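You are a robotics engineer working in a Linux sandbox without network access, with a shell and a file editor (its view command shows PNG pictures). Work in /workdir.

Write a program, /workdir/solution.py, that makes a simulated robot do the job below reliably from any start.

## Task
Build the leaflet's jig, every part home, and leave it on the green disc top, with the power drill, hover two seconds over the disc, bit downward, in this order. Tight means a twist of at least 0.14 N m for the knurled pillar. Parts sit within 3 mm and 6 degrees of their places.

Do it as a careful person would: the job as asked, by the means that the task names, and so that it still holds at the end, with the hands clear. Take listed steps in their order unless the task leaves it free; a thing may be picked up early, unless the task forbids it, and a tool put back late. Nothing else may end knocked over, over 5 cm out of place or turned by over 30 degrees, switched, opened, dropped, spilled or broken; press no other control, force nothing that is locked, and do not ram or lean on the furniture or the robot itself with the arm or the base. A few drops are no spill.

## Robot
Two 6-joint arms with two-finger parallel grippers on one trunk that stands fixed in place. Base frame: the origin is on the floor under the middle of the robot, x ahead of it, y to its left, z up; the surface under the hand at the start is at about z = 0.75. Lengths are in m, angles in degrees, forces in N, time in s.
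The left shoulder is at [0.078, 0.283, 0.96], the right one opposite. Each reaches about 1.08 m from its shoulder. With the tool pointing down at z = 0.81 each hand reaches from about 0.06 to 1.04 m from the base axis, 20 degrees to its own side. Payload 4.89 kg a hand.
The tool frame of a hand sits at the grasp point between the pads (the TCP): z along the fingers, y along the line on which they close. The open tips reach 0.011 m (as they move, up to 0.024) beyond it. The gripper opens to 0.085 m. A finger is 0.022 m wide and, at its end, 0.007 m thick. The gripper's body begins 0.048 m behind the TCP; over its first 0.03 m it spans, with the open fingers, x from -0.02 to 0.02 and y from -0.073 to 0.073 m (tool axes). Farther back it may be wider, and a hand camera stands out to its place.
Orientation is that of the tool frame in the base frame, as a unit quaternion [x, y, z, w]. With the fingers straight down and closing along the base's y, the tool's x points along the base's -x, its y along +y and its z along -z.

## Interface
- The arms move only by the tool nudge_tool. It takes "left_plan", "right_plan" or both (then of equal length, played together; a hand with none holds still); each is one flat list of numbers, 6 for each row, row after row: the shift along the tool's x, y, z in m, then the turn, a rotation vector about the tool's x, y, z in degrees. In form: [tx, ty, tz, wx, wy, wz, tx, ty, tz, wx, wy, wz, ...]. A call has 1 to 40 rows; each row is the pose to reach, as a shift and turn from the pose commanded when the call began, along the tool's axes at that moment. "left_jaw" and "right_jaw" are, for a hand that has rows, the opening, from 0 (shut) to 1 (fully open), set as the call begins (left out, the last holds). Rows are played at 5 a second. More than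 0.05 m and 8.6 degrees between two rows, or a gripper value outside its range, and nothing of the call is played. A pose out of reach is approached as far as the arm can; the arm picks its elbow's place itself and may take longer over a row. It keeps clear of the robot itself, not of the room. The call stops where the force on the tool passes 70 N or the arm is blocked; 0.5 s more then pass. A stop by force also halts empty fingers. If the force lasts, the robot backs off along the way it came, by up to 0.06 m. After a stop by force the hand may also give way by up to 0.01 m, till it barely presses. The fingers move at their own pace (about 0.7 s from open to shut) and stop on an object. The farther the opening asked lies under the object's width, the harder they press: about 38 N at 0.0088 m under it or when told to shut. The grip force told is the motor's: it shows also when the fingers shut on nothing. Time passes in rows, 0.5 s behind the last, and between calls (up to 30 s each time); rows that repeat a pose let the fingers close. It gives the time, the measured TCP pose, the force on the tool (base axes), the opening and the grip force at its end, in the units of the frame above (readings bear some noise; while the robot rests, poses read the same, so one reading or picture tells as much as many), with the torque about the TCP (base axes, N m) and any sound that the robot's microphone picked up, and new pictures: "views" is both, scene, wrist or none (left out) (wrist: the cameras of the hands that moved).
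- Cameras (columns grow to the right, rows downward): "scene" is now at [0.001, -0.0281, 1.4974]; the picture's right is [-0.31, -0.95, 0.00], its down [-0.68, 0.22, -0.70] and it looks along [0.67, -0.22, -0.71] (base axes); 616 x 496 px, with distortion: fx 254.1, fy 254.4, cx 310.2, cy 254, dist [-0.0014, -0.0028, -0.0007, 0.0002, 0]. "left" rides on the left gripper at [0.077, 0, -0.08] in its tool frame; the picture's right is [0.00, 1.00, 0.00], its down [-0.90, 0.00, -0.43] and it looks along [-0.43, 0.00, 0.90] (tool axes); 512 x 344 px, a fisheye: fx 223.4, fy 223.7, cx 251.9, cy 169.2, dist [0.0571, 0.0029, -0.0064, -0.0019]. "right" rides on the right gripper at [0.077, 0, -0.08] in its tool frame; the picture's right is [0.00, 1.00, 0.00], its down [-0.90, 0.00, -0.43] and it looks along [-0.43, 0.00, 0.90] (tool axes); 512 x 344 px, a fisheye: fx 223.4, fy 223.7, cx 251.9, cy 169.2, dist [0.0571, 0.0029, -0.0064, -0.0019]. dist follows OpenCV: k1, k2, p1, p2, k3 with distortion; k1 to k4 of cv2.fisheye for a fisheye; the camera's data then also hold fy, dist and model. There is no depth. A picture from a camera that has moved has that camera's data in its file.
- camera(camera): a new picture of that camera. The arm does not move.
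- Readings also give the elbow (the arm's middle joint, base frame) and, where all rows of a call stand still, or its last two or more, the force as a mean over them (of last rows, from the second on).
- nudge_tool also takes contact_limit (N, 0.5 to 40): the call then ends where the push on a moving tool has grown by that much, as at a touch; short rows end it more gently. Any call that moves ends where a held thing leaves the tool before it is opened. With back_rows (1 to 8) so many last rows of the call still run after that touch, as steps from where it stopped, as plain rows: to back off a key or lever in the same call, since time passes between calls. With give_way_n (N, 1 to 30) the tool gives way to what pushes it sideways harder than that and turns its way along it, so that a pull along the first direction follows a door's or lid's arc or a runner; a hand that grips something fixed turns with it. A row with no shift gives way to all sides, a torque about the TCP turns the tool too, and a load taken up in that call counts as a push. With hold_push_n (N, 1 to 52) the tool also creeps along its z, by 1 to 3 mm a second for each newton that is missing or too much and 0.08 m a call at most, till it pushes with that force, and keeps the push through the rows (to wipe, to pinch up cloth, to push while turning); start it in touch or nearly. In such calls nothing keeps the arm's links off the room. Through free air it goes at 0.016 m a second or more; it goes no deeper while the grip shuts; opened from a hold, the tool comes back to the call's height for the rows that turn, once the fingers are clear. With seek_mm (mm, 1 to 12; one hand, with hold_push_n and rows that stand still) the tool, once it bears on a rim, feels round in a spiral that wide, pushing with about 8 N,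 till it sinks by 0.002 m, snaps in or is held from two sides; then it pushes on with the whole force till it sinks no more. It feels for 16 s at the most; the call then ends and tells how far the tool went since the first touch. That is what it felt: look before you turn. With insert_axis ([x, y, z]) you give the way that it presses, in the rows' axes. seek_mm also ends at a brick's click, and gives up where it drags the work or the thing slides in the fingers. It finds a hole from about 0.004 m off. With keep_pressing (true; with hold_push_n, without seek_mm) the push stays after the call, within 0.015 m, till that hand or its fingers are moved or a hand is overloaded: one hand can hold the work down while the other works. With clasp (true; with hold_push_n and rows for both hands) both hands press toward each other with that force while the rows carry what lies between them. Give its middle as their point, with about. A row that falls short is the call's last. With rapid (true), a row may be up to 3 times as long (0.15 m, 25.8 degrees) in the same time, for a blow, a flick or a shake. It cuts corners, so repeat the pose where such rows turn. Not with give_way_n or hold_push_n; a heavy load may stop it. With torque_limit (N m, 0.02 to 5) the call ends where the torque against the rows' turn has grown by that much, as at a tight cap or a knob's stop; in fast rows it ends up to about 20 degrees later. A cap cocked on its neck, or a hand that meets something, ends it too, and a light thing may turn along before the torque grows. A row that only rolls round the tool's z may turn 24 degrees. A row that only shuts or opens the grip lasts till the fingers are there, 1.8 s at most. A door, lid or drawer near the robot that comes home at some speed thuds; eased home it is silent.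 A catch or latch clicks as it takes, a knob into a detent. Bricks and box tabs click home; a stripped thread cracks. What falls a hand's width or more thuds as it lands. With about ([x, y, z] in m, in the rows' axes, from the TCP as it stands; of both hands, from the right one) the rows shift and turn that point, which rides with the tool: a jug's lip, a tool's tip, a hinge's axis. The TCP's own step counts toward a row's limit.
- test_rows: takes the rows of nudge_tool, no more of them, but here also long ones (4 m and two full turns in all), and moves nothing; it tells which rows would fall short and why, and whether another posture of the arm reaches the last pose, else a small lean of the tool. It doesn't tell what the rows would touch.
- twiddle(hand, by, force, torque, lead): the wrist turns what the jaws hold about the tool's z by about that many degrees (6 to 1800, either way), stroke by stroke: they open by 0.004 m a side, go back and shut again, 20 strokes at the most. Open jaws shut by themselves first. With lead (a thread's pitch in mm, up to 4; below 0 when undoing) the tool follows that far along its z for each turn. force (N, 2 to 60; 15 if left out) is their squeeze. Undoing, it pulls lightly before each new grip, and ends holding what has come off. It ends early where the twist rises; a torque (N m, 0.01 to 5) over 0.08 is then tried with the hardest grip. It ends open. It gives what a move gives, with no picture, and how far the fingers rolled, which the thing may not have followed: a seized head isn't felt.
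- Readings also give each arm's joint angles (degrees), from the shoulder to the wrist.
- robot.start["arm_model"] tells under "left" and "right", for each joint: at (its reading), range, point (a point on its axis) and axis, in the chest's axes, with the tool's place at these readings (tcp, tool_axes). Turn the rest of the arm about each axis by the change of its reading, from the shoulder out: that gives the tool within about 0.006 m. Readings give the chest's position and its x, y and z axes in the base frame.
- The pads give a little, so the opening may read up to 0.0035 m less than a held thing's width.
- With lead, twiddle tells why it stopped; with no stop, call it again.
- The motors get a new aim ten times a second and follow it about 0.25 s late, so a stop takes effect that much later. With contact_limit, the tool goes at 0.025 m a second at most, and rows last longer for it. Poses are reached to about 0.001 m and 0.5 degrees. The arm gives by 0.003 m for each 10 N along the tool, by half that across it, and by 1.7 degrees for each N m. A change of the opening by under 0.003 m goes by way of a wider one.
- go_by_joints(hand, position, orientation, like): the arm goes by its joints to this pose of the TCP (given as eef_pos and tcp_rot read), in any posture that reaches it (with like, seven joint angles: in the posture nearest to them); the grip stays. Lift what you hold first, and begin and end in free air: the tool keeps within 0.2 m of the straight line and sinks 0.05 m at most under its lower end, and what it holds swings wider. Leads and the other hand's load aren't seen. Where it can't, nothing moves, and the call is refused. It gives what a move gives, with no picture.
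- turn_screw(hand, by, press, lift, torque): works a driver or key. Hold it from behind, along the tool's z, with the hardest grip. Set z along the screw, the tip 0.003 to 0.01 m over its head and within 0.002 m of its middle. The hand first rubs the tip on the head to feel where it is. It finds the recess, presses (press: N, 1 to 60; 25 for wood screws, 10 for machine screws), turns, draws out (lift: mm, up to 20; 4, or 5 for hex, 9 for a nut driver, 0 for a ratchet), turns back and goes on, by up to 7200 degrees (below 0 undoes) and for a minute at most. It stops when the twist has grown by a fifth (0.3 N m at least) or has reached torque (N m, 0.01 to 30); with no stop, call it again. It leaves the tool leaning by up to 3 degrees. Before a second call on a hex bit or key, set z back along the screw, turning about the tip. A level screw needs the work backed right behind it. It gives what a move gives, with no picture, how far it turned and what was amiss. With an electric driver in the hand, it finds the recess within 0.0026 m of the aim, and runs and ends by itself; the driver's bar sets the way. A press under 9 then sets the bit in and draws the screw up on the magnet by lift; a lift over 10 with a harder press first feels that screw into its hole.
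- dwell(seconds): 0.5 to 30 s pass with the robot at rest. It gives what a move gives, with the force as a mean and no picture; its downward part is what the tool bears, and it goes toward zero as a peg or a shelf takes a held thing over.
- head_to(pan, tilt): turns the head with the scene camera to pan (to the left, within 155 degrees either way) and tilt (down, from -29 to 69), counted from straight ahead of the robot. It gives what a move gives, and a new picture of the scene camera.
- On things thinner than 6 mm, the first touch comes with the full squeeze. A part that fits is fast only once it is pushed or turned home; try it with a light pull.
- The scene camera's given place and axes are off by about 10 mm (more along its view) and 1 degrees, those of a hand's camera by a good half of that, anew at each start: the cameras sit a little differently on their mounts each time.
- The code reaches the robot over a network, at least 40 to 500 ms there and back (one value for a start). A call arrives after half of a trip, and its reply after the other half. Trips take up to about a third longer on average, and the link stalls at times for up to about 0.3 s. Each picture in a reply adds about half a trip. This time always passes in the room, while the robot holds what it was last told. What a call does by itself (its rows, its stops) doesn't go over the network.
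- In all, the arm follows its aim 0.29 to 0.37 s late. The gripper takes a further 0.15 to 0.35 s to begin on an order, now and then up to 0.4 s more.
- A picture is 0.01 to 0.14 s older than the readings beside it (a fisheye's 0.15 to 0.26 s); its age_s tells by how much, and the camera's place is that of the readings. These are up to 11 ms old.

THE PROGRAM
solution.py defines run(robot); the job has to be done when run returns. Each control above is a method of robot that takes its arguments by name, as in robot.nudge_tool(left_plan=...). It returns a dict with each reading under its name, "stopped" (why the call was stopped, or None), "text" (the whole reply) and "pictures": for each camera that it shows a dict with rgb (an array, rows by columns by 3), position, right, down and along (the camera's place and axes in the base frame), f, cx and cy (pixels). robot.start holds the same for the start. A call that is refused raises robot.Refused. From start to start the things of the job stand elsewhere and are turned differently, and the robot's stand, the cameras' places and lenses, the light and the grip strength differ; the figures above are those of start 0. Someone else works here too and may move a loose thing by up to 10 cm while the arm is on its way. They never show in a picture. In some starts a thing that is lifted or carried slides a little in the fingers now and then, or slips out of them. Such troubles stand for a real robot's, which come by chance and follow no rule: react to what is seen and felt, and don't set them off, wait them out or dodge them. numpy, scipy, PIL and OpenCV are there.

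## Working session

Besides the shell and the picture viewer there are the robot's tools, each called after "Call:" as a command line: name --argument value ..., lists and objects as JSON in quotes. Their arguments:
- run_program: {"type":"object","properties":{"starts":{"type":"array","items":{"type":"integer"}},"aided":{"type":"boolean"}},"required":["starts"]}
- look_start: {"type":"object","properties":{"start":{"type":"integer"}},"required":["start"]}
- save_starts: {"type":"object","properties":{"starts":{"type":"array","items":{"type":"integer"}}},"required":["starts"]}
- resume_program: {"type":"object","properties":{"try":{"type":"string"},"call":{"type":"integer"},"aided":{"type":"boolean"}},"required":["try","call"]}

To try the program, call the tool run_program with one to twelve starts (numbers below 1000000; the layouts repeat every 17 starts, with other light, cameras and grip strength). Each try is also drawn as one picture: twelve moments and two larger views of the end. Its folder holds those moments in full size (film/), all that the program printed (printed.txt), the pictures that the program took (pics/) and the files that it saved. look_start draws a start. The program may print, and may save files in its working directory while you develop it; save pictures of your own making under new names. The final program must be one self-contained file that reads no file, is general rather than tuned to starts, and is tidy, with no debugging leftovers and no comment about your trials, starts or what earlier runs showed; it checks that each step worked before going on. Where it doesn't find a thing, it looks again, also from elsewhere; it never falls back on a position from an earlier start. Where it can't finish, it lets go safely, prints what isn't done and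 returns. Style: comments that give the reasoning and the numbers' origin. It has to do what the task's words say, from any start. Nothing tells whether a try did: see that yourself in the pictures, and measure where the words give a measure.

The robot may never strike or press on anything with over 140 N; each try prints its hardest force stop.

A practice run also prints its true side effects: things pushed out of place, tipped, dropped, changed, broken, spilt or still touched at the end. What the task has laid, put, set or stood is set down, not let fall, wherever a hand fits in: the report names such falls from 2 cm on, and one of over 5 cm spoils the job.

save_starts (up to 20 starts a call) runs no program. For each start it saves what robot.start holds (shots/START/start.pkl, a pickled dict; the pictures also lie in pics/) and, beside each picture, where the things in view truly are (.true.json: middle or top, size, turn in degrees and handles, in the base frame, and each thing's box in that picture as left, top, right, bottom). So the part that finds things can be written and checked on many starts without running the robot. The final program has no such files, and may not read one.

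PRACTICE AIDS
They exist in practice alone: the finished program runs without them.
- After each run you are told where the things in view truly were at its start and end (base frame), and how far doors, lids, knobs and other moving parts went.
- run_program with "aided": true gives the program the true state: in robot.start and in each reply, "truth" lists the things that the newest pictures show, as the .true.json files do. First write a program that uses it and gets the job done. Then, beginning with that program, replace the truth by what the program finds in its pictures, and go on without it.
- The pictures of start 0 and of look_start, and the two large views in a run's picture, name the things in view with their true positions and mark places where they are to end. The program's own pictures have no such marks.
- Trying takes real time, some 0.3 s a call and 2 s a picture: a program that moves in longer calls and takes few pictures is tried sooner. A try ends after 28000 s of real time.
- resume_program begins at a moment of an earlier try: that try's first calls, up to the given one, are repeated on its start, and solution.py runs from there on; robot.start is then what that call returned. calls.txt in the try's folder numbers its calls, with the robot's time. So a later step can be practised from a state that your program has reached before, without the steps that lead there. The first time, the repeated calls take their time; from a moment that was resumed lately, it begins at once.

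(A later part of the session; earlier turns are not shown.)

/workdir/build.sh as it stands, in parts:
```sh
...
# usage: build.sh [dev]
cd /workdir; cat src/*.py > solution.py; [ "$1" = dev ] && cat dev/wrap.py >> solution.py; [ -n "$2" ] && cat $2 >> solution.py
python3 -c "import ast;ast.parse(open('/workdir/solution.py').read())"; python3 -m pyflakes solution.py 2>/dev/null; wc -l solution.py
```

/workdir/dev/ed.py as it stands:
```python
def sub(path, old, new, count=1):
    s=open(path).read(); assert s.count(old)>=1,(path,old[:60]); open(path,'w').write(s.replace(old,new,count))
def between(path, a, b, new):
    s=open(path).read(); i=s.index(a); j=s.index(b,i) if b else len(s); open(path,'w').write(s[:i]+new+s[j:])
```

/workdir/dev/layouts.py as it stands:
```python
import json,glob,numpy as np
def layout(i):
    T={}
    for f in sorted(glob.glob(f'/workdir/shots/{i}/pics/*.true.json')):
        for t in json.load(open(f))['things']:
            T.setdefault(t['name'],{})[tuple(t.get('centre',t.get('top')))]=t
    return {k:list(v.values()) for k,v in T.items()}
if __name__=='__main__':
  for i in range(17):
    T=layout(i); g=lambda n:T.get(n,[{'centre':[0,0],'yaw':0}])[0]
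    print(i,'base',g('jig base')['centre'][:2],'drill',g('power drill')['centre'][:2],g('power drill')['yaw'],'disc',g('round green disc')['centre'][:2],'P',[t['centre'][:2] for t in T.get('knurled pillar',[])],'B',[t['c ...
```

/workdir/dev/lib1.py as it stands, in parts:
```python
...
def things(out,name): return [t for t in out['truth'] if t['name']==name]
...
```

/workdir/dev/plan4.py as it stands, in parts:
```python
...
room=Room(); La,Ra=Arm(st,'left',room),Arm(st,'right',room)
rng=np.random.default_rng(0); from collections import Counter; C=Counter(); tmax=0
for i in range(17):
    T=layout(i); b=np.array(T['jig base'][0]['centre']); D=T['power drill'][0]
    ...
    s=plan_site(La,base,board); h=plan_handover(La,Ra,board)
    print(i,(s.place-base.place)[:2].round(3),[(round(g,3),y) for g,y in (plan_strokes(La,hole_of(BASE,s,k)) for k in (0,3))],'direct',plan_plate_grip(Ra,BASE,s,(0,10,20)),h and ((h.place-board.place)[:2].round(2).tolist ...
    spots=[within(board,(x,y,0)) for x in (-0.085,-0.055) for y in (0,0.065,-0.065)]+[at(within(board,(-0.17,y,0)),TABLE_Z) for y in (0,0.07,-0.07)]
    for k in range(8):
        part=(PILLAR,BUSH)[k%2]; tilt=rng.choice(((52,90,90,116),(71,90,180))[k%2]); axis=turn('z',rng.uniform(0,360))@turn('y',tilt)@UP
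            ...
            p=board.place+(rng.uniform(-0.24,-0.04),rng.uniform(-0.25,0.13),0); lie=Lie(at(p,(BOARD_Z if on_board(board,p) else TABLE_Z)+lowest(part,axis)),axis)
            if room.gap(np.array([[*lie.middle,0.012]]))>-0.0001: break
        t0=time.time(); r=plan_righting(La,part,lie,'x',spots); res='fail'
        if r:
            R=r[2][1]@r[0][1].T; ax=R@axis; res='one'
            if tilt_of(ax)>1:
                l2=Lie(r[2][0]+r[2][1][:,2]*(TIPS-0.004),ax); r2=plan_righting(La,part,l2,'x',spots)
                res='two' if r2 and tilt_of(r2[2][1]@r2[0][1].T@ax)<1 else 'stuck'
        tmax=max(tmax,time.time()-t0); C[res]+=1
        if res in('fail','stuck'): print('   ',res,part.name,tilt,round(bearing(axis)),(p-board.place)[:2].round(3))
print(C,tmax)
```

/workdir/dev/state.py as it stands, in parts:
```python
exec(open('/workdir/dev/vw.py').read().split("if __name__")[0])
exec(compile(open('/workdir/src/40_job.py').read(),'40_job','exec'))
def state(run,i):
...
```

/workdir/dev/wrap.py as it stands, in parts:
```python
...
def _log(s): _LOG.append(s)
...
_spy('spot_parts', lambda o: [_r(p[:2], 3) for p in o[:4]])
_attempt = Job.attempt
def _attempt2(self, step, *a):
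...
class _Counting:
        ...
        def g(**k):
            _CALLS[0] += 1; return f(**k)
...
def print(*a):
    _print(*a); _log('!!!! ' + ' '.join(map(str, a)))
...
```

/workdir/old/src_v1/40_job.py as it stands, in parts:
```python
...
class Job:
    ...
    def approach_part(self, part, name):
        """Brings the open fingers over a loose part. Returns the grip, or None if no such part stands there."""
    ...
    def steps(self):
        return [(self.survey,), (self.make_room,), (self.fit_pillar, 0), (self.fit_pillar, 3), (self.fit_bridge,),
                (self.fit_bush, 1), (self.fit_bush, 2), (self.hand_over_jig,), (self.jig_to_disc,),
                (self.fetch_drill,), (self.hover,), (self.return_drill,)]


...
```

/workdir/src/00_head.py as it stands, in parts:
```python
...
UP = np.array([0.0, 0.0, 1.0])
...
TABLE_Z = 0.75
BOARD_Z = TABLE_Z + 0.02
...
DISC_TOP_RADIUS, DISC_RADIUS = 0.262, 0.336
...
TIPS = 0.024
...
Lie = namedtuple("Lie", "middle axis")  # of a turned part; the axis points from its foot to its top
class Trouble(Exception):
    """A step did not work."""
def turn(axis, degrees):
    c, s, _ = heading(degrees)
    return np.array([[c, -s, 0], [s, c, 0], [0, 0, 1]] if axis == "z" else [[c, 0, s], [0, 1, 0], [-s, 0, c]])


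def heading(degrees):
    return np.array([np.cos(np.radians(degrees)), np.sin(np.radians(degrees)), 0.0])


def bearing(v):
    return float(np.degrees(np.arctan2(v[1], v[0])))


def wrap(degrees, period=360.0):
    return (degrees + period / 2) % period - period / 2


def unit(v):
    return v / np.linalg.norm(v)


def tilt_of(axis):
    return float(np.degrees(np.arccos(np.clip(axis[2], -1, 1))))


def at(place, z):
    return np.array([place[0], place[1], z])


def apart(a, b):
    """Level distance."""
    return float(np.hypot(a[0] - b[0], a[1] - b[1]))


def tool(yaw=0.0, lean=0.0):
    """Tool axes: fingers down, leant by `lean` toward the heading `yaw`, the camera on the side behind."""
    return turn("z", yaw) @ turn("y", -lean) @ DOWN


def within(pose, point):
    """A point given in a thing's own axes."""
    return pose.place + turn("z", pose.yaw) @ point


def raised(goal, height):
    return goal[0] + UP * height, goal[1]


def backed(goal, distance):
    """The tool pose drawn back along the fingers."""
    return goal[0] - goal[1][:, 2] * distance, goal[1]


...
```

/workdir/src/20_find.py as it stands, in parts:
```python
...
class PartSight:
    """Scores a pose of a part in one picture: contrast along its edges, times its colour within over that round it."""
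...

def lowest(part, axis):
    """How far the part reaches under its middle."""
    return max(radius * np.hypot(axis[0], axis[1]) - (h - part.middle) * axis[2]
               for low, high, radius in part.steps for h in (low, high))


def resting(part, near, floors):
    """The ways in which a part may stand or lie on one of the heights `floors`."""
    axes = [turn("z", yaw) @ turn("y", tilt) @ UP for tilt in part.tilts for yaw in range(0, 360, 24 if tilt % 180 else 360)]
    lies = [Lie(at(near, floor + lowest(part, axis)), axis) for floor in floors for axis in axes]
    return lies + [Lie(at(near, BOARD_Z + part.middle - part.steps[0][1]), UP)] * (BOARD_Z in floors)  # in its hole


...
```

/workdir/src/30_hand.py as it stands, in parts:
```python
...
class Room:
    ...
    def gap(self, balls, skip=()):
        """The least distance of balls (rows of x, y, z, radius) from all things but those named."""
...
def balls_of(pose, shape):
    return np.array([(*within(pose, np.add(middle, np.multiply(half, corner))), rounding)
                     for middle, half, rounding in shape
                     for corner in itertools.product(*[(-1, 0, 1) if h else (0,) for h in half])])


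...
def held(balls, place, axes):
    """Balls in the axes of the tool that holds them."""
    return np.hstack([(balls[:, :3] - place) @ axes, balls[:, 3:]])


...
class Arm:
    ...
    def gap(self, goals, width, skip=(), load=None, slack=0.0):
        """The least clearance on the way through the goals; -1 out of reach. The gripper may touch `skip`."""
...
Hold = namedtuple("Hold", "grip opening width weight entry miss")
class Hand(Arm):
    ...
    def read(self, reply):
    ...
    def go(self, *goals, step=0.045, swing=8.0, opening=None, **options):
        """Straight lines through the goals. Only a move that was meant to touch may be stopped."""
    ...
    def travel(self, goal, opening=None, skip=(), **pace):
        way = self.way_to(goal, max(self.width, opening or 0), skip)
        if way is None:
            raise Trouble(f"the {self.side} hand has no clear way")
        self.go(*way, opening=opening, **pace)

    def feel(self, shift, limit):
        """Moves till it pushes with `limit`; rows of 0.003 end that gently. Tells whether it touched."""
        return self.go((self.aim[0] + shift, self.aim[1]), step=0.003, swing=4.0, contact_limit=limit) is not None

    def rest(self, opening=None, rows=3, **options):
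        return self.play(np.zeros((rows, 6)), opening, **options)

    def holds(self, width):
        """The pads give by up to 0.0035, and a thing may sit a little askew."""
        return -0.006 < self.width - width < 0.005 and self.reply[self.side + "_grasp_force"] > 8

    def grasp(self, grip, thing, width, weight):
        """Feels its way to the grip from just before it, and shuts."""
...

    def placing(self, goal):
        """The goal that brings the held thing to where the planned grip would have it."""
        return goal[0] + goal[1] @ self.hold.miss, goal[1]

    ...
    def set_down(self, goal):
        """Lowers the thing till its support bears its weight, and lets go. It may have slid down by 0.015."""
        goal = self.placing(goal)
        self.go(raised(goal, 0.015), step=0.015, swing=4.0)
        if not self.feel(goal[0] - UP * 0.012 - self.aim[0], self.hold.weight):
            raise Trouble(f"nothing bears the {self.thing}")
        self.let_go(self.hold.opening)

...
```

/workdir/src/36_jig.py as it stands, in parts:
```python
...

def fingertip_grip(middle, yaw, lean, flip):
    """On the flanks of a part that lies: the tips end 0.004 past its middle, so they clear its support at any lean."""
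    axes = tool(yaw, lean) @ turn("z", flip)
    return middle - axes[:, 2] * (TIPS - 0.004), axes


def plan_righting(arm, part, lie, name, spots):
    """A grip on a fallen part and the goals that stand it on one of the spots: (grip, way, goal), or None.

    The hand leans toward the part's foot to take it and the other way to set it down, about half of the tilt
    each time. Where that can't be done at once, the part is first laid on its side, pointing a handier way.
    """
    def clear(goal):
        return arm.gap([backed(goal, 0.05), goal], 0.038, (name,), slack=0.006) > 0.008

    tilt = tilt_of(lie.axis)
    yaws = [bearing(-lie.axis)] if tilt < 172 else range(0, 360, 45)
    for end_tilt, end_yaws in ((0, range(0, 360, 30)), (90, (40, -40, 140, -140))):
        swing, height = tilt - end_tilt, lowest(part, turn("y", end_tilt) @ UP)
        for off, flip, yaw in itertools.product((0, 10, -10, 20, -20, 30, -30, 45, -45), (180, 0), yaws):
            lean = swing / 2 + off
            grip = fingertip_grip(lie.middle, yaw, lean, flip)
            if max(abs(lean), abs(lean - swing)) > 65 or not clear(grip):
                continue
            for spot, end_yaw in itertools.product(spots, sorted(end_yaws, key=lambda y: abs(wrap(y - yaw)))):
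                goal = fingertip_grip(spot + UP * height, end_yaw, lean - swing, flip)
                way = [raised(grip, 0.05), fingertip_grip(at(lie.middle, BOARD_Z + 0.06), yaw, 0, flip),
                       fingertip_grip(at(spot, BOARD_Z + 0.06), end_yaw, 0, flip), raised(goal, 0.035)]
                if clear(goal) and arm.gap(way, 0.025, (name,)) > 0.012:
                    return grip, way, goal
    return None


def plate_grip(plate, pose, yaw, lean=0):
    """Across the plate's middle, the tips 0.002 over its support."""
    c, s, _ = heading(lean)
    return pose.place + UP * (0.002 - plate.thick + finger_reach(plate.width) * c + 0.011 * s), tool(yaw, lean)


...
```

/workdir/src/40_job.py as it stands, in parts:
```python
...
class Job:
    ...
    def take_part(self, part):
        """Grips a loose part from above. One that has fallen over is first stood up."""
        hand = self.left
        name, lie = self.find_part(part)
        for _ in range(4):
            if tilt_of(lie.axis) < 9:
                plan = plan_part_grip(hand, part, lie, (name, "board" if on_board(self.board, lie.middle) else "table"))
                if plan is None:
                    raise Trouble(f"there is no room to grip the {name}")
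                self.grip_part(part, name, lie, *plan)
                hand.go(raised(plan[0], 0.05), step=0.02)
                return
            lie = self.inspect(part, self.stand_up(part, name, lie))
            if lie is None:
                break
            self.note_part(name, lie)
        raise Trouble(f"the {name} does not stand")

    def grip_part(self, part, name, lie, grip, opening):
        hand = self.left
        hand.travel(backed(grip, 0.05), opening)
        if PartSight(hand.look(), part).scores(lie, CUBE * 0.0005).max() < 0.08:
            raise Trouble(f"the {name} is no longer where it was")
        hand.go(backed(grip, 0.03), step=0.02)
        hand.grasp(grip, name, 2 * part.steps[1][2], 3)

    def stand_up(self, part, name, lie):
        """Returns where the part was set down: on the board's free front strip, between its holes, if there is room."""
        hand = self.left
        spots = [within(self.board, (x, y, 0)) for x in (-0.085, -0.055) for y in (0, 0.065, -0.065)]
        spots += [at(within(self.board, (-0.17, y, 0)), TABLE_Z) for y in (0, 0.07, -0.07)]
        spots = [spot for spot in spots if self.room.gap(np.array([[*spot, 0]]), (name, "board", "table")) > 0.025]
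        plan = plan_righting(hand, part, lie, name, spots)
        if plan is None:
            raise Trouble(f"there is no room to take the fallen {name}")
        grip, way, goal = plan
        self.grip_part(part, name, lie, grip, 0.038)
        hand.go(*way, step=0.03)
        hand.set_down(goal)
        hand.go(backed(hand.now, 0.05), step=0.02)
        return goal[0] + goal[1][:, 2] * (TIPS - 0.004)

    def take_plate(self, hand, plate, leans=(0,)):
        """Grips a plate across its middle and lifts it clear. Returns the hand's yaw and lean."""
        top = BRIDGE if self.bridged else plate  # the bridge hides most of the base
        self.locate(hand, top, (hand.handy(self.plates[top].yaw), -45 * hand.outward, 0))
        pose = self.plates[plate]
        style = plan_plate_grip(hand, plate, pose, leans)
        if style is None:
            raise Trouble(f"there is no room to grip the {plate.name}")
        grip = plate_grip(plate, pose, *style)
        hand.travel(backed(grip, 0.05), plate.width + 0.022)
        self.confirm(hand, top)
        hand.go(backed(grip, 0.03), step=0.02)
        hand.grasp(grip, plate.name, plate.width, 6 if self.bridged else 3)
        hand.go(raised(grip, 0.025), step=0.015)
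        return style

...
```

```bash
cat /tmp/bash_jobs.1000/61dea24f991c/stdout; kill -- -$(cat /tmp/bash_jobs.1000/61dea24f991c/pid); cd /workdir; export OMP_NUM_THREADS=1; sed -i 's/^for i in range(17)/for i in eval(sys.argv[1])/' dev/plan4.py; timeout 200 python3 -u dev/plan4.py "(0,5)"
```

```text
1659 solution.py
0 [-0.012  0.06 ] [(0.03, 30), (0.02, 0)] direct None ([-0.04, -0.05], 41, np.float64(41.0), 0)
    stuck bush 90 -67 [-0.057 -0.019]
```

```bash
cd /workdir; export OMP_NUM_THREADS=1; cat > /tmp/a.py <<'E'
exec(open('/workdir/dev/plan4.py').read().split("    s=plan_site")[0]+'''
    for nm,p in (('board',within(board,(-0.085,0,0))),('table',at(within(board,(-0.17,0,0)),TABLE_Z))):
      for h,flip in ((0.012,0),(0.012,180),(0.018,0),(0.018,180)):
        row=[]
        for yaw in range(-180,180,30):
            ok=[l for l in range(0,76,5) if La.gap([fingertip_grip(p+UP*h,yaw,l,flip)],0.038,slack=0.006)>0.008]
            row.append(max(ok+[-1]))
        print(i,nm,h,flip,row)
t0=time.time(); g=fingertip_grip(p+UP*h,0,0,0); La.gap([g],0.038); print(time.time()-t0); La.gap([backed(g,.05),g],0.038); print(time.time()-t0)
''')
E
python3 /tmp/a.py "(0,5)"
```

```text
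0 board 0.012 0 [-1, 40, 45, 45, 50, 50, 50, 50, 50, 45, 20, 25]
0 board 0.012 180 [55, 55, 60, 60, 65, 60, -1, 60, 65, 60, 55, 25]
0 board 0.018 0 [-1, 40, 45, 45, 55, 55, 55, 55, 55, 45, 20, 25]
0 board 0.018 180 [60, 60, 65, 65, 65, 60, -1, 60, 65, 65, 55, 25]
0 table 0.012 0 [-1, 35, 35, 45, 35, 25, 30, 45, 45, 45, 35, 30]
0 table 0.012 180 [55, 40, 40, 60, 35, 25, -1, 60, 60, 60, 40, 30]
0 table 0.018 0 [-1, 35, 40, 45, 35, 25, 30, 45, 45, 45, 40, 30]
0 table 0.018 180 [55, 50, 50, 65, 35, 25, -1, 60, 65, 65, 50, 30]
5 board 0.012 0 [-1, 40, 45, 45, 50, 50, 50, 50, 50, 45, 45, 30]
5 board 0.012 180 [50, 55, 60, 60, 65, 60, -1, 60, 65, 60, 60, 30]
5 board 0.018 0 [-1, 40, 45, 45, 55, 55, 55, 55, 55, 45, 45, 30]
5 board 0.018 180 [50, 60, 65, 65, 70, 60, -1, 60, 65, 65, 60, 30]
5 table 0.012 0 [-1, 35, 35, 45, 45, 45, 45, 45, 45, 45, 35, 35]
5 table 0.012 180 [55, 40, 40, 60, 60, 55, 40, 60, 60, 60, 40, 40]
5 table 0.018 0 [-1, 35, 40, 45, 45, 45, 45, 45, 45, 45, 40, 35]
5 table 0.018 180 [55, 50, 50, 65, 65, 55, 40, 60, 65, 65, 50, 40]
0.0020999908447265625
0.010451555252075195
```

```bash
cd /workdir; export OMP_NUM_THREADS=1; python3 - <<'E'
exec(open('/workdir/dev/ed.py').read())
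p='src/36_jig.py'
between(p,"def plan_righting","def plate_grip",'''def plan_righting(arm, part, lie, name, spots):
    """How to stand a fallen part on one of the spots, or None: for each end the goals from the grip up to an upright hand.

    The hand leans toward the part's foot to take it and the other way to set it down, by about half of the tilt
    each time. Where that can't be done at once, the part is first laid on its side, across the arm's line.
    """
    def way_up(middle, yaw, lean, flip):
        grip = fingertip_grip(middle, yaw, lean, flip)
        way = [grip, raised(grip, 0.04), fingertip_grip(at(middle, BOARD_Z + 0.06), yaw, 0, flip)]
        clear = all(arm.gap(goals, 0.038, (name,), slack=0.006) > 0.008 for goals in ([grip], [backed(grip, 0.05)] + way))
        return way if clear else None

    tilt = tilt_of(lie.axis)
    yaws = [bearing(-lie.axis)] if tilt < 172 else range(0, 360, 45)
    for end_tilt, end_yaws in ((0, range(0, 360, 30)), (90, (60, -60))):
        swing, height = tilt - end_tilt, lowest(part, turn("y", end_tilt) @ UP)
        for off, flip, yaw in itertools.product((0, 10, -10, 20, -20, 30, -30, 45, -45), (180, 0), yaws):
            lean = swing / 2 + off
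            take = max(abs(lean), abs(lean - swing)) < 66 and way_up(lie.middle, yaw, lean, flip)
            for spot, end_yaw in itertools.product(spots, sorted(end_yaws, key=lambda y: abs(wrap(y - yaw)))) if take else ():
                put = way_up(spot + UP * height, end_yaw, lean - swing, flip)
                if put:
                    return take, put
    return None


''')
p='src/40_job.py'
between(p,"        grip, way, goal = plan","    def take_plate",'''        take, put = plan
        self.grip_part(part, name, lie, take[0], 0.038)
        hand.go(*take[1:], step=0.02)
        hand.travel(put[2])
        hand.go(put[1])
        hand.set_down(put[0])
        middle = hand.place + hand.axes[:, 2] * (TIPS - 0.004)
        hand.go(backed(hand.now, 0.05), step=0.02)
        return middle

''')
p='dev/plan4.py'
sub(p,"R=r[2][1]@r[0][1].T;","g,q=r[0][0],r[1][0]; R=q[1]@g[1].T;")
sub(p,"Lie(r[2][0]+r[2][1][:,2]*","Lie(q[0]+q[1][:,2]*")
sub(p,"r2[2][1]@r2[0][1].T@ax","r2[1][0][1]@r2[0][0][1].T@ax")
E
(timeout 500 python3 -u dev/plan4.py "range(0,17,2)" > /tmp/o1 &  timeout 500 python3 -u dev/plan4.py "range(1,17,2)" >/tmp/o2; wait); cat /tmp/o1 /tmp/o2 | sed 's/np.float64//g'
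```

```text
0 [-0.012  0.06 ] [(0.03, 30), (0.02, 0)] direct None ([-0.04, -0.05], 41, (41.0), 0)
1 [0. 0.] [(0.03, 30), (0.03, 30)] direct None ([-0.04, -0.05], 37, (36.0), 0)
```

```bash
cd /workdir; export OMP_NUM_THREADS=1; sed -i 's/\[\[\*lie.middle,0.012\]\]/[[*(lie.middle+UP*max(0,0.012-lowest(part,axis))),0.012]]/' dev/plan4.py; (timeout 200 python3 -u dev/plan4.py "range(0,17,2)" > /tmp/o1 &  timeout 200 python3 -u dev/plan4.py "range(1,17,2)" >/tmp/o2; wait); cat /tmp/o1 /tmp/o2 | sed 's/np.float64//g'
```

```text
0 [-0.012  0.06 ] [(0.03, 30), (0.02, 0)] direct None ([-0.04, -0.05], 41, (41.0), 0)
    fail bush 180 1 [-0.069 -0.237]
    fail bush 180 108 [-0.155 -0.239]
2 [0.   0.06] [(0.03, 30), (0.03, 30)] direct None ([-0.04, -0.05], 34, (34.0), 0)
    fail bush 180 49 [-0.096 -0.05 ]
4 [0.    0.045] [(0.03, 30), (0.026, 0)] direct ((90.0), 20) ([-0.04, -0.05], 29, (28.0), 0)
    fail bush 180 -26 [-0.152  0.113]
6 [0. 0.] [(0.03, 30), (0.03, 30)] direct None ([-0.04, -0.05], 41, (41.0), 0)
    fail pillar 116 54 [-0.045  0.088]
    fail bush 180 -64 [-0.144 -0.162]
    fail bush 180 159 [-0.054 -0.235]
    fail bush 180 6 [-0.088 -0.055]
8 [0.   0.06] [(0.03, 30), (0.026, 45)] direct None ([-0.04, -0.05], 32, (31.0), 0)
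    fail bush 180 124 [-0.154  0.117]
10 [0. 0.] [(0.03, 30), (0.03, 30)] direct None ([-0.04, -0.05], 39, (38.0), 0)
    fail pillar 52 28 [-0.109 -0.146]
    fail bush 180 176 [-0.045  0.045]
12 [0. 0.] [(0.03, 30), (0.03, 30)] direct None ([-0.04, -0.05], 37, (36.0), 0)
    fail bush 180 -119 [-0.097 -0.187]
14 [0. 0.] [(0.03, 30), (0.03, 15)] direct None ([-0.04, -0.05], 37, (36.0), 0)
    fail pillar 90 70 [-0.048 -0.223]
    fail bush 180 180 [-0.091 -0.183]
    fail pillar 90 -84 [-0.057 -0.202]
    fail bush 180 26 [-0.226  0.08 ]
    fail bush 90 114 [-0.098 -0.075]
16 [0. 0.] [(0.03, 30), (0.03, 30)] direct None ([-0.04, -0.05], 41, (41.0), 0)
    fail pillar 90 66 [-0.047  0.054]
    fail bush 180 173 [-0.077 -0.021]
    fail bush 180 31 [-0.098  0.05 ]
Counter({'one': 33, 'fail': 20, 'two': 19}) 0.49541234970092773
1 [0. 0.] [(0.03, 30), (0.03, 30)] direct None ([-0.04, -0.05], 37, (36.0), 0)
    fail bush 180 1 [-0.069 -0.237]
    fail bush 180 108 [-0.155 -0.239]
3 [0.    0.015] [(0.03, 30), (0.028, 0)] direct None ([-0.04, -0.05], 39, (38.0), 0)
    fail bush 180 49 [-0.096 -0.05 ]
5 [0.    0.045] [(0.03, 30), (0.03, 30)] direct None ([-0.04, -0.05], 32, (32.0), 0)
    fail bush 180 -26 [-0.152  0.113]
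7 [0. 0.] [(0.03, 30), (0.03, 30)] direct None ([-0.04, -0.05], 37, (36.0), 0)
    fail pillar 116 54 [-0.045  0.088]
    fail bush 180 -64 [-0.144 -0.162]
    fail bush 180 159 [-0.054 -0.235]
    fail bush 180 6 [-0.088 -0.055]
9 [0. 0.] [(0.03, 30), (0.03, 30)] direct None ([-0.04, -0.05], 39, (38.0), 0)
    fail bush 180 124 [-0.154  0.117]
11 [0. 0.] [(0.03, 30), (0.03, 30)] direct None ([-0.04, -0.05], 39, (38.0), 0)
    fail pillar 52 28 [-0.109 -0.146]
    fail bush 180 176 [-0.045  0.045]
13 [0.    0.045] [(0.03, 30), (0.026, 60)] direct None ([-0.04, -0.05], 41, (41.0), 0)
    fail bush 180 -119 [-0.097 -0.187]
15 [0. 0.] [(0.03, 30), (0.03, 30)] direct None ([-0.04, -0.05], 37, (36.0), 0)
    fail pillar 90 70 [-0.048 -0.223]
    fail bush 180 180 [-0.091 -0.183]
    fail pillar 90 -84 [-0.057 -0.202]
    fail bush 180 26 [-0.226  0.08 ]
Counter({'one': 35, 'fail': 16, 'two': 13}) 0.44808197021484375
```

```bash
cd /workdir; export OMP_NUM_THREADS=1; python3 - <<'E'
exec(open('/workdir/dev/ed.py').read())
p='src/20_find.py'
between(p,"def lowest","def resting",'''def extent(part, axis, way=-UP):
    """How far the part reaches from its middle in a direction; downward, if none is given."""
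    return max(radius * np.linalg.norm(np.cross(axis, way)) + (h - part.middle) * (axis @ way)
               for low, high, radius in part.steps for h in (low, high))


''')
sub(p,"lowest(part, axis)","extent(part, axis)")
p='src/36_jig.py'
between(p,"def fingertip_grip","def plate_grip",'''def fingertip_way(arm, point, yaw, lean, flip, width, name):
    """Goals from a fingertip grip up to an upright hand, or None if there is no room.

    The tips end 0.004 past the point, so at any lean they stay within 0.012 under it.
    """
    def goal(point, lean):
        axes = tool(yaw, lean) @ turn("z", flip)
        return point - axes[:, 2] * (TIPS - 0.004), axes

    grip = goal(point, lean)
    way = [grip, raised(grip, 0.04), goal(at(point, BOARD_Z + 0.06), 0)]
    clear = all(arm.gap(goals, width + 0.013, (name,), slack=0.006) > 0.008 for goals in ([grip], [backed(grip, 0.05)] + way))
    return way if clear else None


def plan_righting(arm, part, lie, name, spots):
    """How to stand a fallen part on one of the spots: (way at the grip, way at the spot, width), or None.

    The hand leans toward the part's foot to take it and the other way to set it down, by about half of the tilt
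    each time. Where that can't be done at once, the part is first laid on its side, across the arm's line.
    """
    tilt, width = tilt_of(lie.axis), 2 * part.steps[1][2]
    yaws = [bearing(-lie.axis)] if tilt < 172 else range(0, 360, 45)
    point = lie.middle + UP * max(0.0125 - extent(part, lie.axis), 0)
    # (point, width, yaw, lean, flip, the same lean at the spot, the point's height there, the yaws there)
    options = [(point, width, yaw, (tilt - end) / 2 + off, flip, (end - tilt) / 2 + off, height, ends)
               for end, height, ends in ((0, part.middle, range(0, 360, 30)), (90, 0.0125, (60, -60)))
               for off, flip, yaw in itertools.product((0, 10, -10, 20, -20, 30, -30, 45, -45), (180, 0), yaws)]
    # With no room beside its flanks, it is taken by its ends.
    ahead, behind = (extent(part, lie.axis, heading(yaws[0]) * side) for side in (1, -1))
    point = point + heading(yaws[0]) * (ahead - behind) / 2 - UP * 0.004
    options += [(point, ahead + behind - 0.002, yaws[0] + 90, 0, flip, 0, 0.009, (150, 30)) for flip in (0, 180)]
    for point, width, yaw, lean, flip, end_lean, height, ends in options:
        take = max(abs(lean), abs(end_lean)) < 66 and fingertip_way(arm, point, yaw, lean, flip, width, name)
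        for spot, end_yaw in itertools.product(spots, sorted(ends, key=lambda y: abs(wrap(y - yaw)))) if take else ():
            put = fingertip_way(arm, spot + UP * height, end_yaw, end_lean, flip, width, name)
            if put:
                return take, put, width
    return None


''')
p='src/40_job.py'
sub(p,"""        take, put = plan
        self.grip_part(part, name, lie, take[0], 0.038)""","""        take, put, width = plan
        self.grip_part(part, name, lie, take[0], width + 0.013, width)""")
sub(p,"self.grip_part(part, name, lie, *plan)","self.grip_part(part, name, lie, *plan, 2 * part.steps[1][2])")
sub(p,"def grip_part(self, part, name, lie, grip, opening):","def grip_part(self, part, name, lie, grip, opening, width):")
sub(p,"hand.grasp(grip, name, 2 * part.steps[1][2], 3)","hand.grasp(grip, name, width, 3)")
sub('dev/plan4.py',"lowest(","extent(",5)
sub('dev/plan4.py',"print(i,(s.place","0 and print(i,(s.place")
sub('dev/plan4.py',"rng=np.random.default_rng(0)","rng=np.random.default_rng(len(sys.argv[1])+int(sys.argv[1][6]))")
sub('dev/plan4.py',"range(8)","range(16)")
sub('dev/plan4.py',"(p-board.place)[:2].round(3))","(p-board.place)[:2].round(3),'layout',i,'disc gap %.3f'%(apart(p,room.disc)-DISC_RADIUS))")
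sub('dev/plan4.py',"Lie(q[0]+q[1][:,2]*(TIPS-0.004),ax)","Lie(at(q[0]+q[1][:,2]*(TIPS-0.004),BOARD_Z+0.0125),unit(at(ax,0)))")
sub('dev/plan4.py',"r2[0][0][1].T@ax","r2[0][0][1].T@l2.axis")
E
(timeout 300 python3 -u dev/plan4.py "range(0,17,2)" > /tmp/o1 &  timeout 300 python3 -u dev/plan4.py "range(1,17,2)" >/tmp/o2; wait); cat /tmp/o1 /tmp/o2 | sed 's/np.float64//g'
```

```text
    fail pillar 116 -52 [-0.078 -0.151] layout 0 disc gap 0.226
    fail pillar 90 116 [-0.133  0.03 ] layout 6 disc gap 0.373
    fail pillar 90 140 [-0.141 -0.034] layout 6 disc gap 0.315
    fail bush 71 73 [-0.136 -0.084] layout 8 disc gap 0.250
    fail bush 90 47 [-0.137 -0.101] layout 8 disc gap 0.235
    fail pillar 90 154 [-0.132 -0.129] layout 14 disc gap 0.253
    fail pillar 52 12 [-0.081 -0.153] layout 14 disc gap 0.213
    fail pillar 52 112 [-0.04   0.028] layout 16 disc gap 0.371
    fail bush 90 -61 [-0.102 -0.143] layout 16 disc gap 0.221
Counter({'one': 86, 'two': 49, 'fail': 9}) 0.46652865409851074
    fail bush 90 66 [-0.04  -0.064] layout 7 disc gap 0.236
    fail bush 90 143 [-0.041 -0.012] layout 11 disc gap 0.353
    fail bush 90 -46 [-0.134  0.044] layout 13 disc gap 0.399
    fail pillar 52 141 [-0.138 -0.04 ] layout 13 disc gap 0.320
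    fail bush 71 120 [-0.052 -0.145] layout 15 disc gap 0.216
Counter({'one': 69, 'two': 54, 'fail': 5}) 0.731926679611206
```

```bash
cd /workdir; export OMP_NUM_THREADS=1; python3 - <<'E'
exec(open('/workdir/dev/ed.py').read())
p='src/36_jig.py'
between(p,"    # With no room beside its flanks","    for point, width, yaw, lean",'''    # With no room beside its flanks, it is taken by its ends or askew; the fingers then turn it as they shut.
    for yaw in yaws[0] + np.array([0, 20, -20, 45, -45, 70, -70]):
        ahead, behind = (extent(part, lie.axis, heading(yaw) * side) for side in (1, -1))
        between = point + heading(yaw) * (ahead - behind) / 2 - UP * 0.004
        options += [(between, ahead + behind, yaw + 90, 0, flip, 0, 0.009, (150, 30)) for flip in (0, 180)]
''')
sub(p,"(way at the grip, way at the spot, width)","(way at the grip, way at the spot, opening)")
sub(p,"return take, put, width","return take, put, width + 0.013")
p='src/30_hand.py'
between(p,"    def holds(self","    def placing",'''    def holds(self, width, doubt=0.0055):
        """The pads give by up to 0.0035, and a thing may sit a little askew."""
        return abs(self.width - width) < doubt and self.reply[self.side + "_grasp_force"] > 8

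    def grasp(self, grip, thing, width, weight, doubt=0.0055):
        """Feels its way to the grip from just before it, and shuts."""
        if self.feel(grip[0] - self.aim[0], 6) and (grip[0] - self.place) @ grip[1][:, 2] > 0.004:
            raise Trouble(f"the fingers met something on the way to the {thing}")
        opening = self.width
        self.rest(0.0)
        if not self.holds(width, doubt):
            self.rest(opening)
            raise Trouble(f"the fingers missed the {thing}")
        miss = (self.place - grip[0]) @ self.axes * (1, 0, 1)  # along y the fingers centre the thing
        self.hold = Hold(grip, opening, self.width, weight, self.room.things.pop(thing), miss)
        self.thing, self.load, self.trail = thing, held(balls_of(*self.hold.entry), *self.now), []

''')
p='src/40_job.py'
sub(p,"""        take, put, width = plan
        self.grip_part(part, name, lie, take[0], width + 0.013, width)""","""        take, put, opening = plan
        self.approach_part(part, name, lie, take[0], opening)
        hand.grasp(take[0], name, 0.03, 3, doubt=0.018)  # any grip on it will do""")
sub(p,"""                self.grip_part(part, name, lie, *plan, 2 * part.steps[1][2])
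""","""                self.approach_part(part, name, lie, *plan)
                hand.grasp(plan[0], name, 2 * part.steps[1][2], 3)
""")
sub(p,"def grip_part(self, part, name, lie, grip, opening, width):","def approach_part(self, part, name, lie, grip, opening):")
sub(p,"        hand.grasp(grip, name, width, 3)\n","")
p='dev/wrap.py'
sub(p,"_attempt = Job.attempt","""_scores = PartSight.scores
def _scores2(self, lie, shifts):
    out = _scores(self, lie, shifts)
    who = _sys._getframe(1).f_code.co_name
    if who in ('approach_part', 'height_over_seat'): _log(f"      score {who} {out.max():.2f}")
    return out
PartSight.scores = _scores2
_attempt = Job.attempt""")
E
(timeout 300 python3 -u dev/plan4.py "range(0,17,2)" > /tmp/o1 &  timeout 300 python3 -u dev/plan4.py "range(1,17,2)" >/tmp/o2; wait); cat /tmp/o1 /tmp/o2 | sed 's/np.float64//g'; ./build.sh dev
```

```text
    fail pillar 90 116 [-0.133  0.03 ] layout 6 disc gap 0.373
    fail pillar 52 12 [-0.081 -0.153] layout 14 disc gap 0.213
    fail pillar 52 112 [-0.04   0.028] layout 16 disc gap 0.371
Counter({'one': 86, 'two': 55, 'fail': 3}) 0.44837307929992676
    fail bush 90 143 [-0.041 -0.012] layout 11 disc gap 0.353
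    fail bush 71 120 [-0.052 -0.145] layout 15 disc gap 0.216
Counter({'one': 69, 'two': 57, 'fail': 2}) 0.48269128799438477
1679 solution.py
```

Call:
run_program --starts '[0,1,4,5]' --aided true

```text
start 0: the program ran to its end; ended at 746 s after 385 calls; force stops 0; side effects: none; picture: runs/017_start0/film.png
truly, at the start (base frame, m): green disc top top [0.735, -0.425, 0.997], turned -1.0 degrees; jig base middle [0.715, 0.26, 0.777], turned -90.0 degrees; jig bridge middle [0.632, 0.26, 0.776], turned -90.0 degrees; knurled pillar middle [0.555, 0.355, 0.78], turned 0.0 degrees; drill bush middle [0.521, 0.032, 0.762], turned 64.0 degrees; knurled pillar middle [0.463, 0.342, 0.771], turned 148.0 degrees; drill bush middle [0.448, 0.207, 0.762], turned -125.0 degrees; power drill middle [0.861, 0.141, 0.888], turned 173.0 degrees; round green disc middle [0.736, -0.425, 0.888], turned -1.0 degrees
truly, at the end (base frame, m): green disc top top [0.735, -0.425, 0.997], turned -1.0 degrees; jig base middle [0.6, 0.209, 0.777], turned 41.0 degrees; jig bridge middle [0.601, 0.209, 0.804], turned 41.0 degrees; knurled pillar middle [0.647, 0.249, 0.794], turned 42.0 degrees; drill bush middle [0.617, 0.223, 0.81], turned 107.0 degrees; knurled pillar middle [0.553, 0.168, 0.794], turned -41.0 degrees; drill bush middle [0.584, 0.195, 0.81], turned -131.0 degrees; power drill middle [0.86, 0.14, 0.893], turned 175.0 degrees; round green disc middle [0.736, -0.425, 0.888], turned -1.0 degrees
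truly, parts that move: drill chuck turns from 0 (shut) to 360 (open) degrees: 0 at the start, -0.2 to 0 on the way, -0.2 at the end; drill torque collar turns from 0 (shut) to 240 (open) degrees: 240 at the start, 240 to 240 on the way, 240 at the end; drill speed switch slides from 0 (shut) to 12 (open) mm: 0 at the start, 0 to 0 on the way, -0 at the end; drill trigger slides from 0 (shut) to 9 (open) mm: -0 at the start, -0 to -0 on the way, -0 at the end; battery release button turns from 0 (shut) to 12 (open) degrees: -0 at the start, -0 to -0 on the way, -0 at the end; drill direction switch slides from -5 (shut) to 5 (open) mm: 5 at the start, 5 to 5 on the way, 5 at the end
fit pillar: the pillar 1 slipped out of the fingers
fit pillar: there is no room to take the fallen pillar 2
fit pillar: the pillar 1 slipped out of the fingers
fit pillar: the pillar 1 slipped out of the fingers
fit bush: the bridge is no longer where it was
drawing back: the bush 1 slipped out of the fingers
jig to disc: the bridge is no longer where it was
jig to disc: the fingers met something on the way to the base
jig to disc: the bridge is no longer where it was
jig to disc: the bridge is no longer where it was
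jig to disc: the bridge is no longer where it was
jig to disc: the fingers met something on the way to the base
Not done: jig to disc, hover drill

start 1: the program ran to its end; ended at 709 s after 373 calls; force stops 0; side effects: none; picture: runs/017_start1/film.png
truly, at the start (base frame, m): green disc top top [0.822, -0.344, 0.997], turned 1.0 degrees; jig base middle [0.815, 0.26, 0.777], turned -90.0 degrees; jig bridge middle [0.732, 0.26, 0.776], turned -90.0 degrees; knurled pillar middle [0.542, 0.134, 0.771], turned -170.0 degrees; drill bush middle [0.544, 0.301, 0.762], turned 20.0 degrees; knurled pillar middle [0.538, 0.374, 0.771], turned 143.0 degrees; drill bush middle [0.655, 0.165, 0.77], turned 0.0 degrees; power drill middle [0.978, 0.063, 0.888], turned 176.0 degrees; round green disc middle [0.823, -0.344, 0.888], turned 1.0 degrees
truly, at the end (base frame, m): green disc top top [0.822, -0.344, 0.997], turned 1.0 degrees; jig base middle [0.836, -0.431, 1.004], turned 6.0 degrees; jig bridge middle [0.835, -0.431, 1.032], turned 6.0 degrees; knurled pillar middle [0.897, -0.425, 1.022], turned -24.0 degrees; drill bush middle [0.857, -0.429, 1.038], turned 27.0 degrees; knurled pillar middle [0.774, -0.437, 1.022], turned -85.0 degrees; drill bush middle [0.813, -0.433, 1.038], turned 6.0 degrees; power drill middle [1.016, 0.055, 0.888], turned 175.0 degrees; round green disc middle [0.823, -0.344, 0.888], turned 1.0 degrees
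truly, parts that move: drill chuck turns from 0 (shut) to 360 (open) degrees: 0 at the start, 0 to 0 on the way, -0 at the end; drill torque collar turns from 0 (shut) to 240 (open) degrees: 240 at the start, 240 to 240 on the way, 240 at the end; drill speed switch slides from 0 (shut) to 12 (open) mm: 0 at the start, 0 to 0 on the way, 0 at the end; drill trigger slides from 0 (shut) to 9 (open) mm: -0 at the start, -0 to -0 on the way, -0 at the end; battery release button turns from 0 (shut) to 12 (open) degrees: -0 at the start, -0 to -0 on the way, -0 at the end; drill direction switch slides from -5 (shut) to 5 (open) mm: 5 at the start, 5 to 5 on the way, 5 at the end
jig to disc: the bridge is not in sight
jig to disc: the bridge is not in sight
hover drill: the right hand has no room to take the drill
hover drill: the right hand has no room to take the drill
hover drill: the right hand has no room to take the drill
hover drill: the right hand has no room to take the drill
hover drill: the drill is no longer where it was
hover drill: the drill is no longer where it was
Not done: hover drill

start 4: the program ran to its end; ended at 487 s after 243 calls; force stops 0; side effects: none; picture: runs/017_start4/film.png
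truly, at the start (base frame, m): green disc top top [0.811, -0.526, 0.997], turned -2.0 degrees; jig base middle [0.815, 0.11, 0.777], turned -90.0 degrees; jig bridge middle [0.732, 0.11, 0.776], turned -90.0 degrees; knurled pillar middle [0.616, -0.095, 0.771], turned -62.0 degrees; drill bush middle [0.585, 0.076, 0.762], turned -20.0 degrees; knurled pillar middle [0.536, 0.203, 0.771], turned 114.0 degrees; drill bush middle [0.655, 0.015, 0.77], turned 0.0 degrees; power drill middle [0.968, -0.051, 0.888], turned 165.0 degrees; round green disc middle [0.812, -0.526, 0.888], turned -2.0 degrees
truly, at the end (base frame, m): green disc top top [0.811, -0.526, 0.997], turned -2.0 degrees; jig base middle [0.822, 0.158, 0.777], turned -92.0 degrees; jig bridge middle [0.823, 0.158, 0.804], turned -92.0 degrees; knurled pillar middle [0.824, 0.22, 0.794], turned -15.0 degrees; drill bush middle [0.822, 0.136, 0.81], turned -114.0 degrees; knurled pillar middle [0.82, 0.096, 0.794], turned 124.0 degrees; drill bush middle [0.823, 0.18, 0.81], turned -92.0 degrees; power drill middle [0.968, -0.051, 0.888], turned 165.0 degrees; round green disc middle [0.812, -0.526, 0.888], turned -2.0 degrees
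truly, parts that move: drill chuck turns from 0 (shut) to 360 (open) degrees: 0 at the start, 0 to 0 on the way, 0 at the end; drill torque collar turns from 0 (shut) to 240 (open) degrees: 240 at the start, 240 to 240 on the way, 240 at the end; drill trigger slides from 0 (shut) to 9 (open) mm: -0 at the start, -0 to -0 on the way, -0 at the end; battery release button turns from 0 (shut) to 12 (open) degrees: -0 at the start, -0 to -0 on the way, -0 at the end; drill speed switch slides from 0 (shut) to 12 (open) mm: 0 at the start, 0 to 0 on the way, 0 at the end; drill direction switch slides from -5 (shut) to 5 (open) mm: 5 at the start, 5 to 5 on the way, 5 at the end
fit bush: the bridge is not in sight
fit bush: the bridge is not in sight
fit bush: the bridge is not in sight
fit bush: the bridge is not in sight
fit bush: the bridge is not in sight
fit bush: the bridge is not in sight
Not done: fit bush, jig to disc, hover drill

start 5: the program ran to its end; ended at 513 s after 241 calls; force stops 0; side effects: none; picture: runs/017_start5/film.png
truly, at the start (base frame, m): green disc top top [0.878, -0.462, 0.997], turned 2.0 degrees; jig base middle [0.865, 0.21, 0.777], turned -90.0 degrees; jig bridge middle [0.782, 0.21, 0.776], turned -90.0 degrees; knurled pillar middle [0.596, 0.313, 0.771], turned 152.0 degrees; drill bush middle [0.636, 0.18, 0.762], turned -162.0 degrees; knurled pillar middle [0.705, 0.245, 0.78], turned 0.0 degrees; drill bush middle [0.71, 0.033, 0.762], turned 155.0 degrees; power drill middle [1.03, -0.005, 0.888], turned 148.0 degrees; round green disc middle [0.878, -0.462, 0.888], turned 2.0 degrees
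truly, at the end (base frame, m): green disc top top [0.878, -0.462, 0.997], turned 2.0 degrees; jig base middle [0.862, 0.255, 0.777], turned -94.0 degrees; jig bridge middle [0.862, 0.255, 0.804], turned -94.0 degrees; knurled pillar middle [0.858, 0.193, 0.794], turned -170.0 degrees; drill bush middle [0.636, 0.182, 0.762], turned -158.0 degrees; knurled pillar middle [0.866, 0.317, 0.794], turned 37.0 degrees; drill bush middle [0.863, 0.277, 0.81], turned 64.0 degrees; power drill middle [1.03, -0.005, 0.888], turned 148.0 degrees; round green disc middle [0.878, -0.462, 0.888], turned 2.0 degrees
truly, parts that move: drill chuck turns from 0 (shut) to 360 (open) degrees: 0 at the start, 0 to 0 on the way, 0 at the end; drill torque collar turns from 0 (shut) to 240 (open) degrees: 240 at the start, 240 to 240 on the way, 240 at the end; drill speed switch slides from 0 (shut) to 12 (open) mm: 0 at the start, 0 to 0 on the way, 0 at the end; drill trigger slides from 0 (shut) to 9 (open) mm: -0 at the start, -0 to -0 on the way, -0 at the end; battery release button turns from 0 (shut) to 12 (open) degrees: -0 at the start, -0 to -0 on the way, -0 at the end; drill direction switch slides from -5 (shut) to 5 (open) mm: 5 at the start, 5 to 5 on the way, 5 at the end
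fit bush: the bridge is no longer where it was
fit bush: there is no room to take the fallen bush 1
fit bush: there is no room to take the fallen bush 1
fit bush: there is no room to take the fallen bush 1
fit bush: there is no room to take the fallen bush 1
fit bush: there is no room to take the fallen bush 1
Not done: fit bush, jig to disc, hover drill
```

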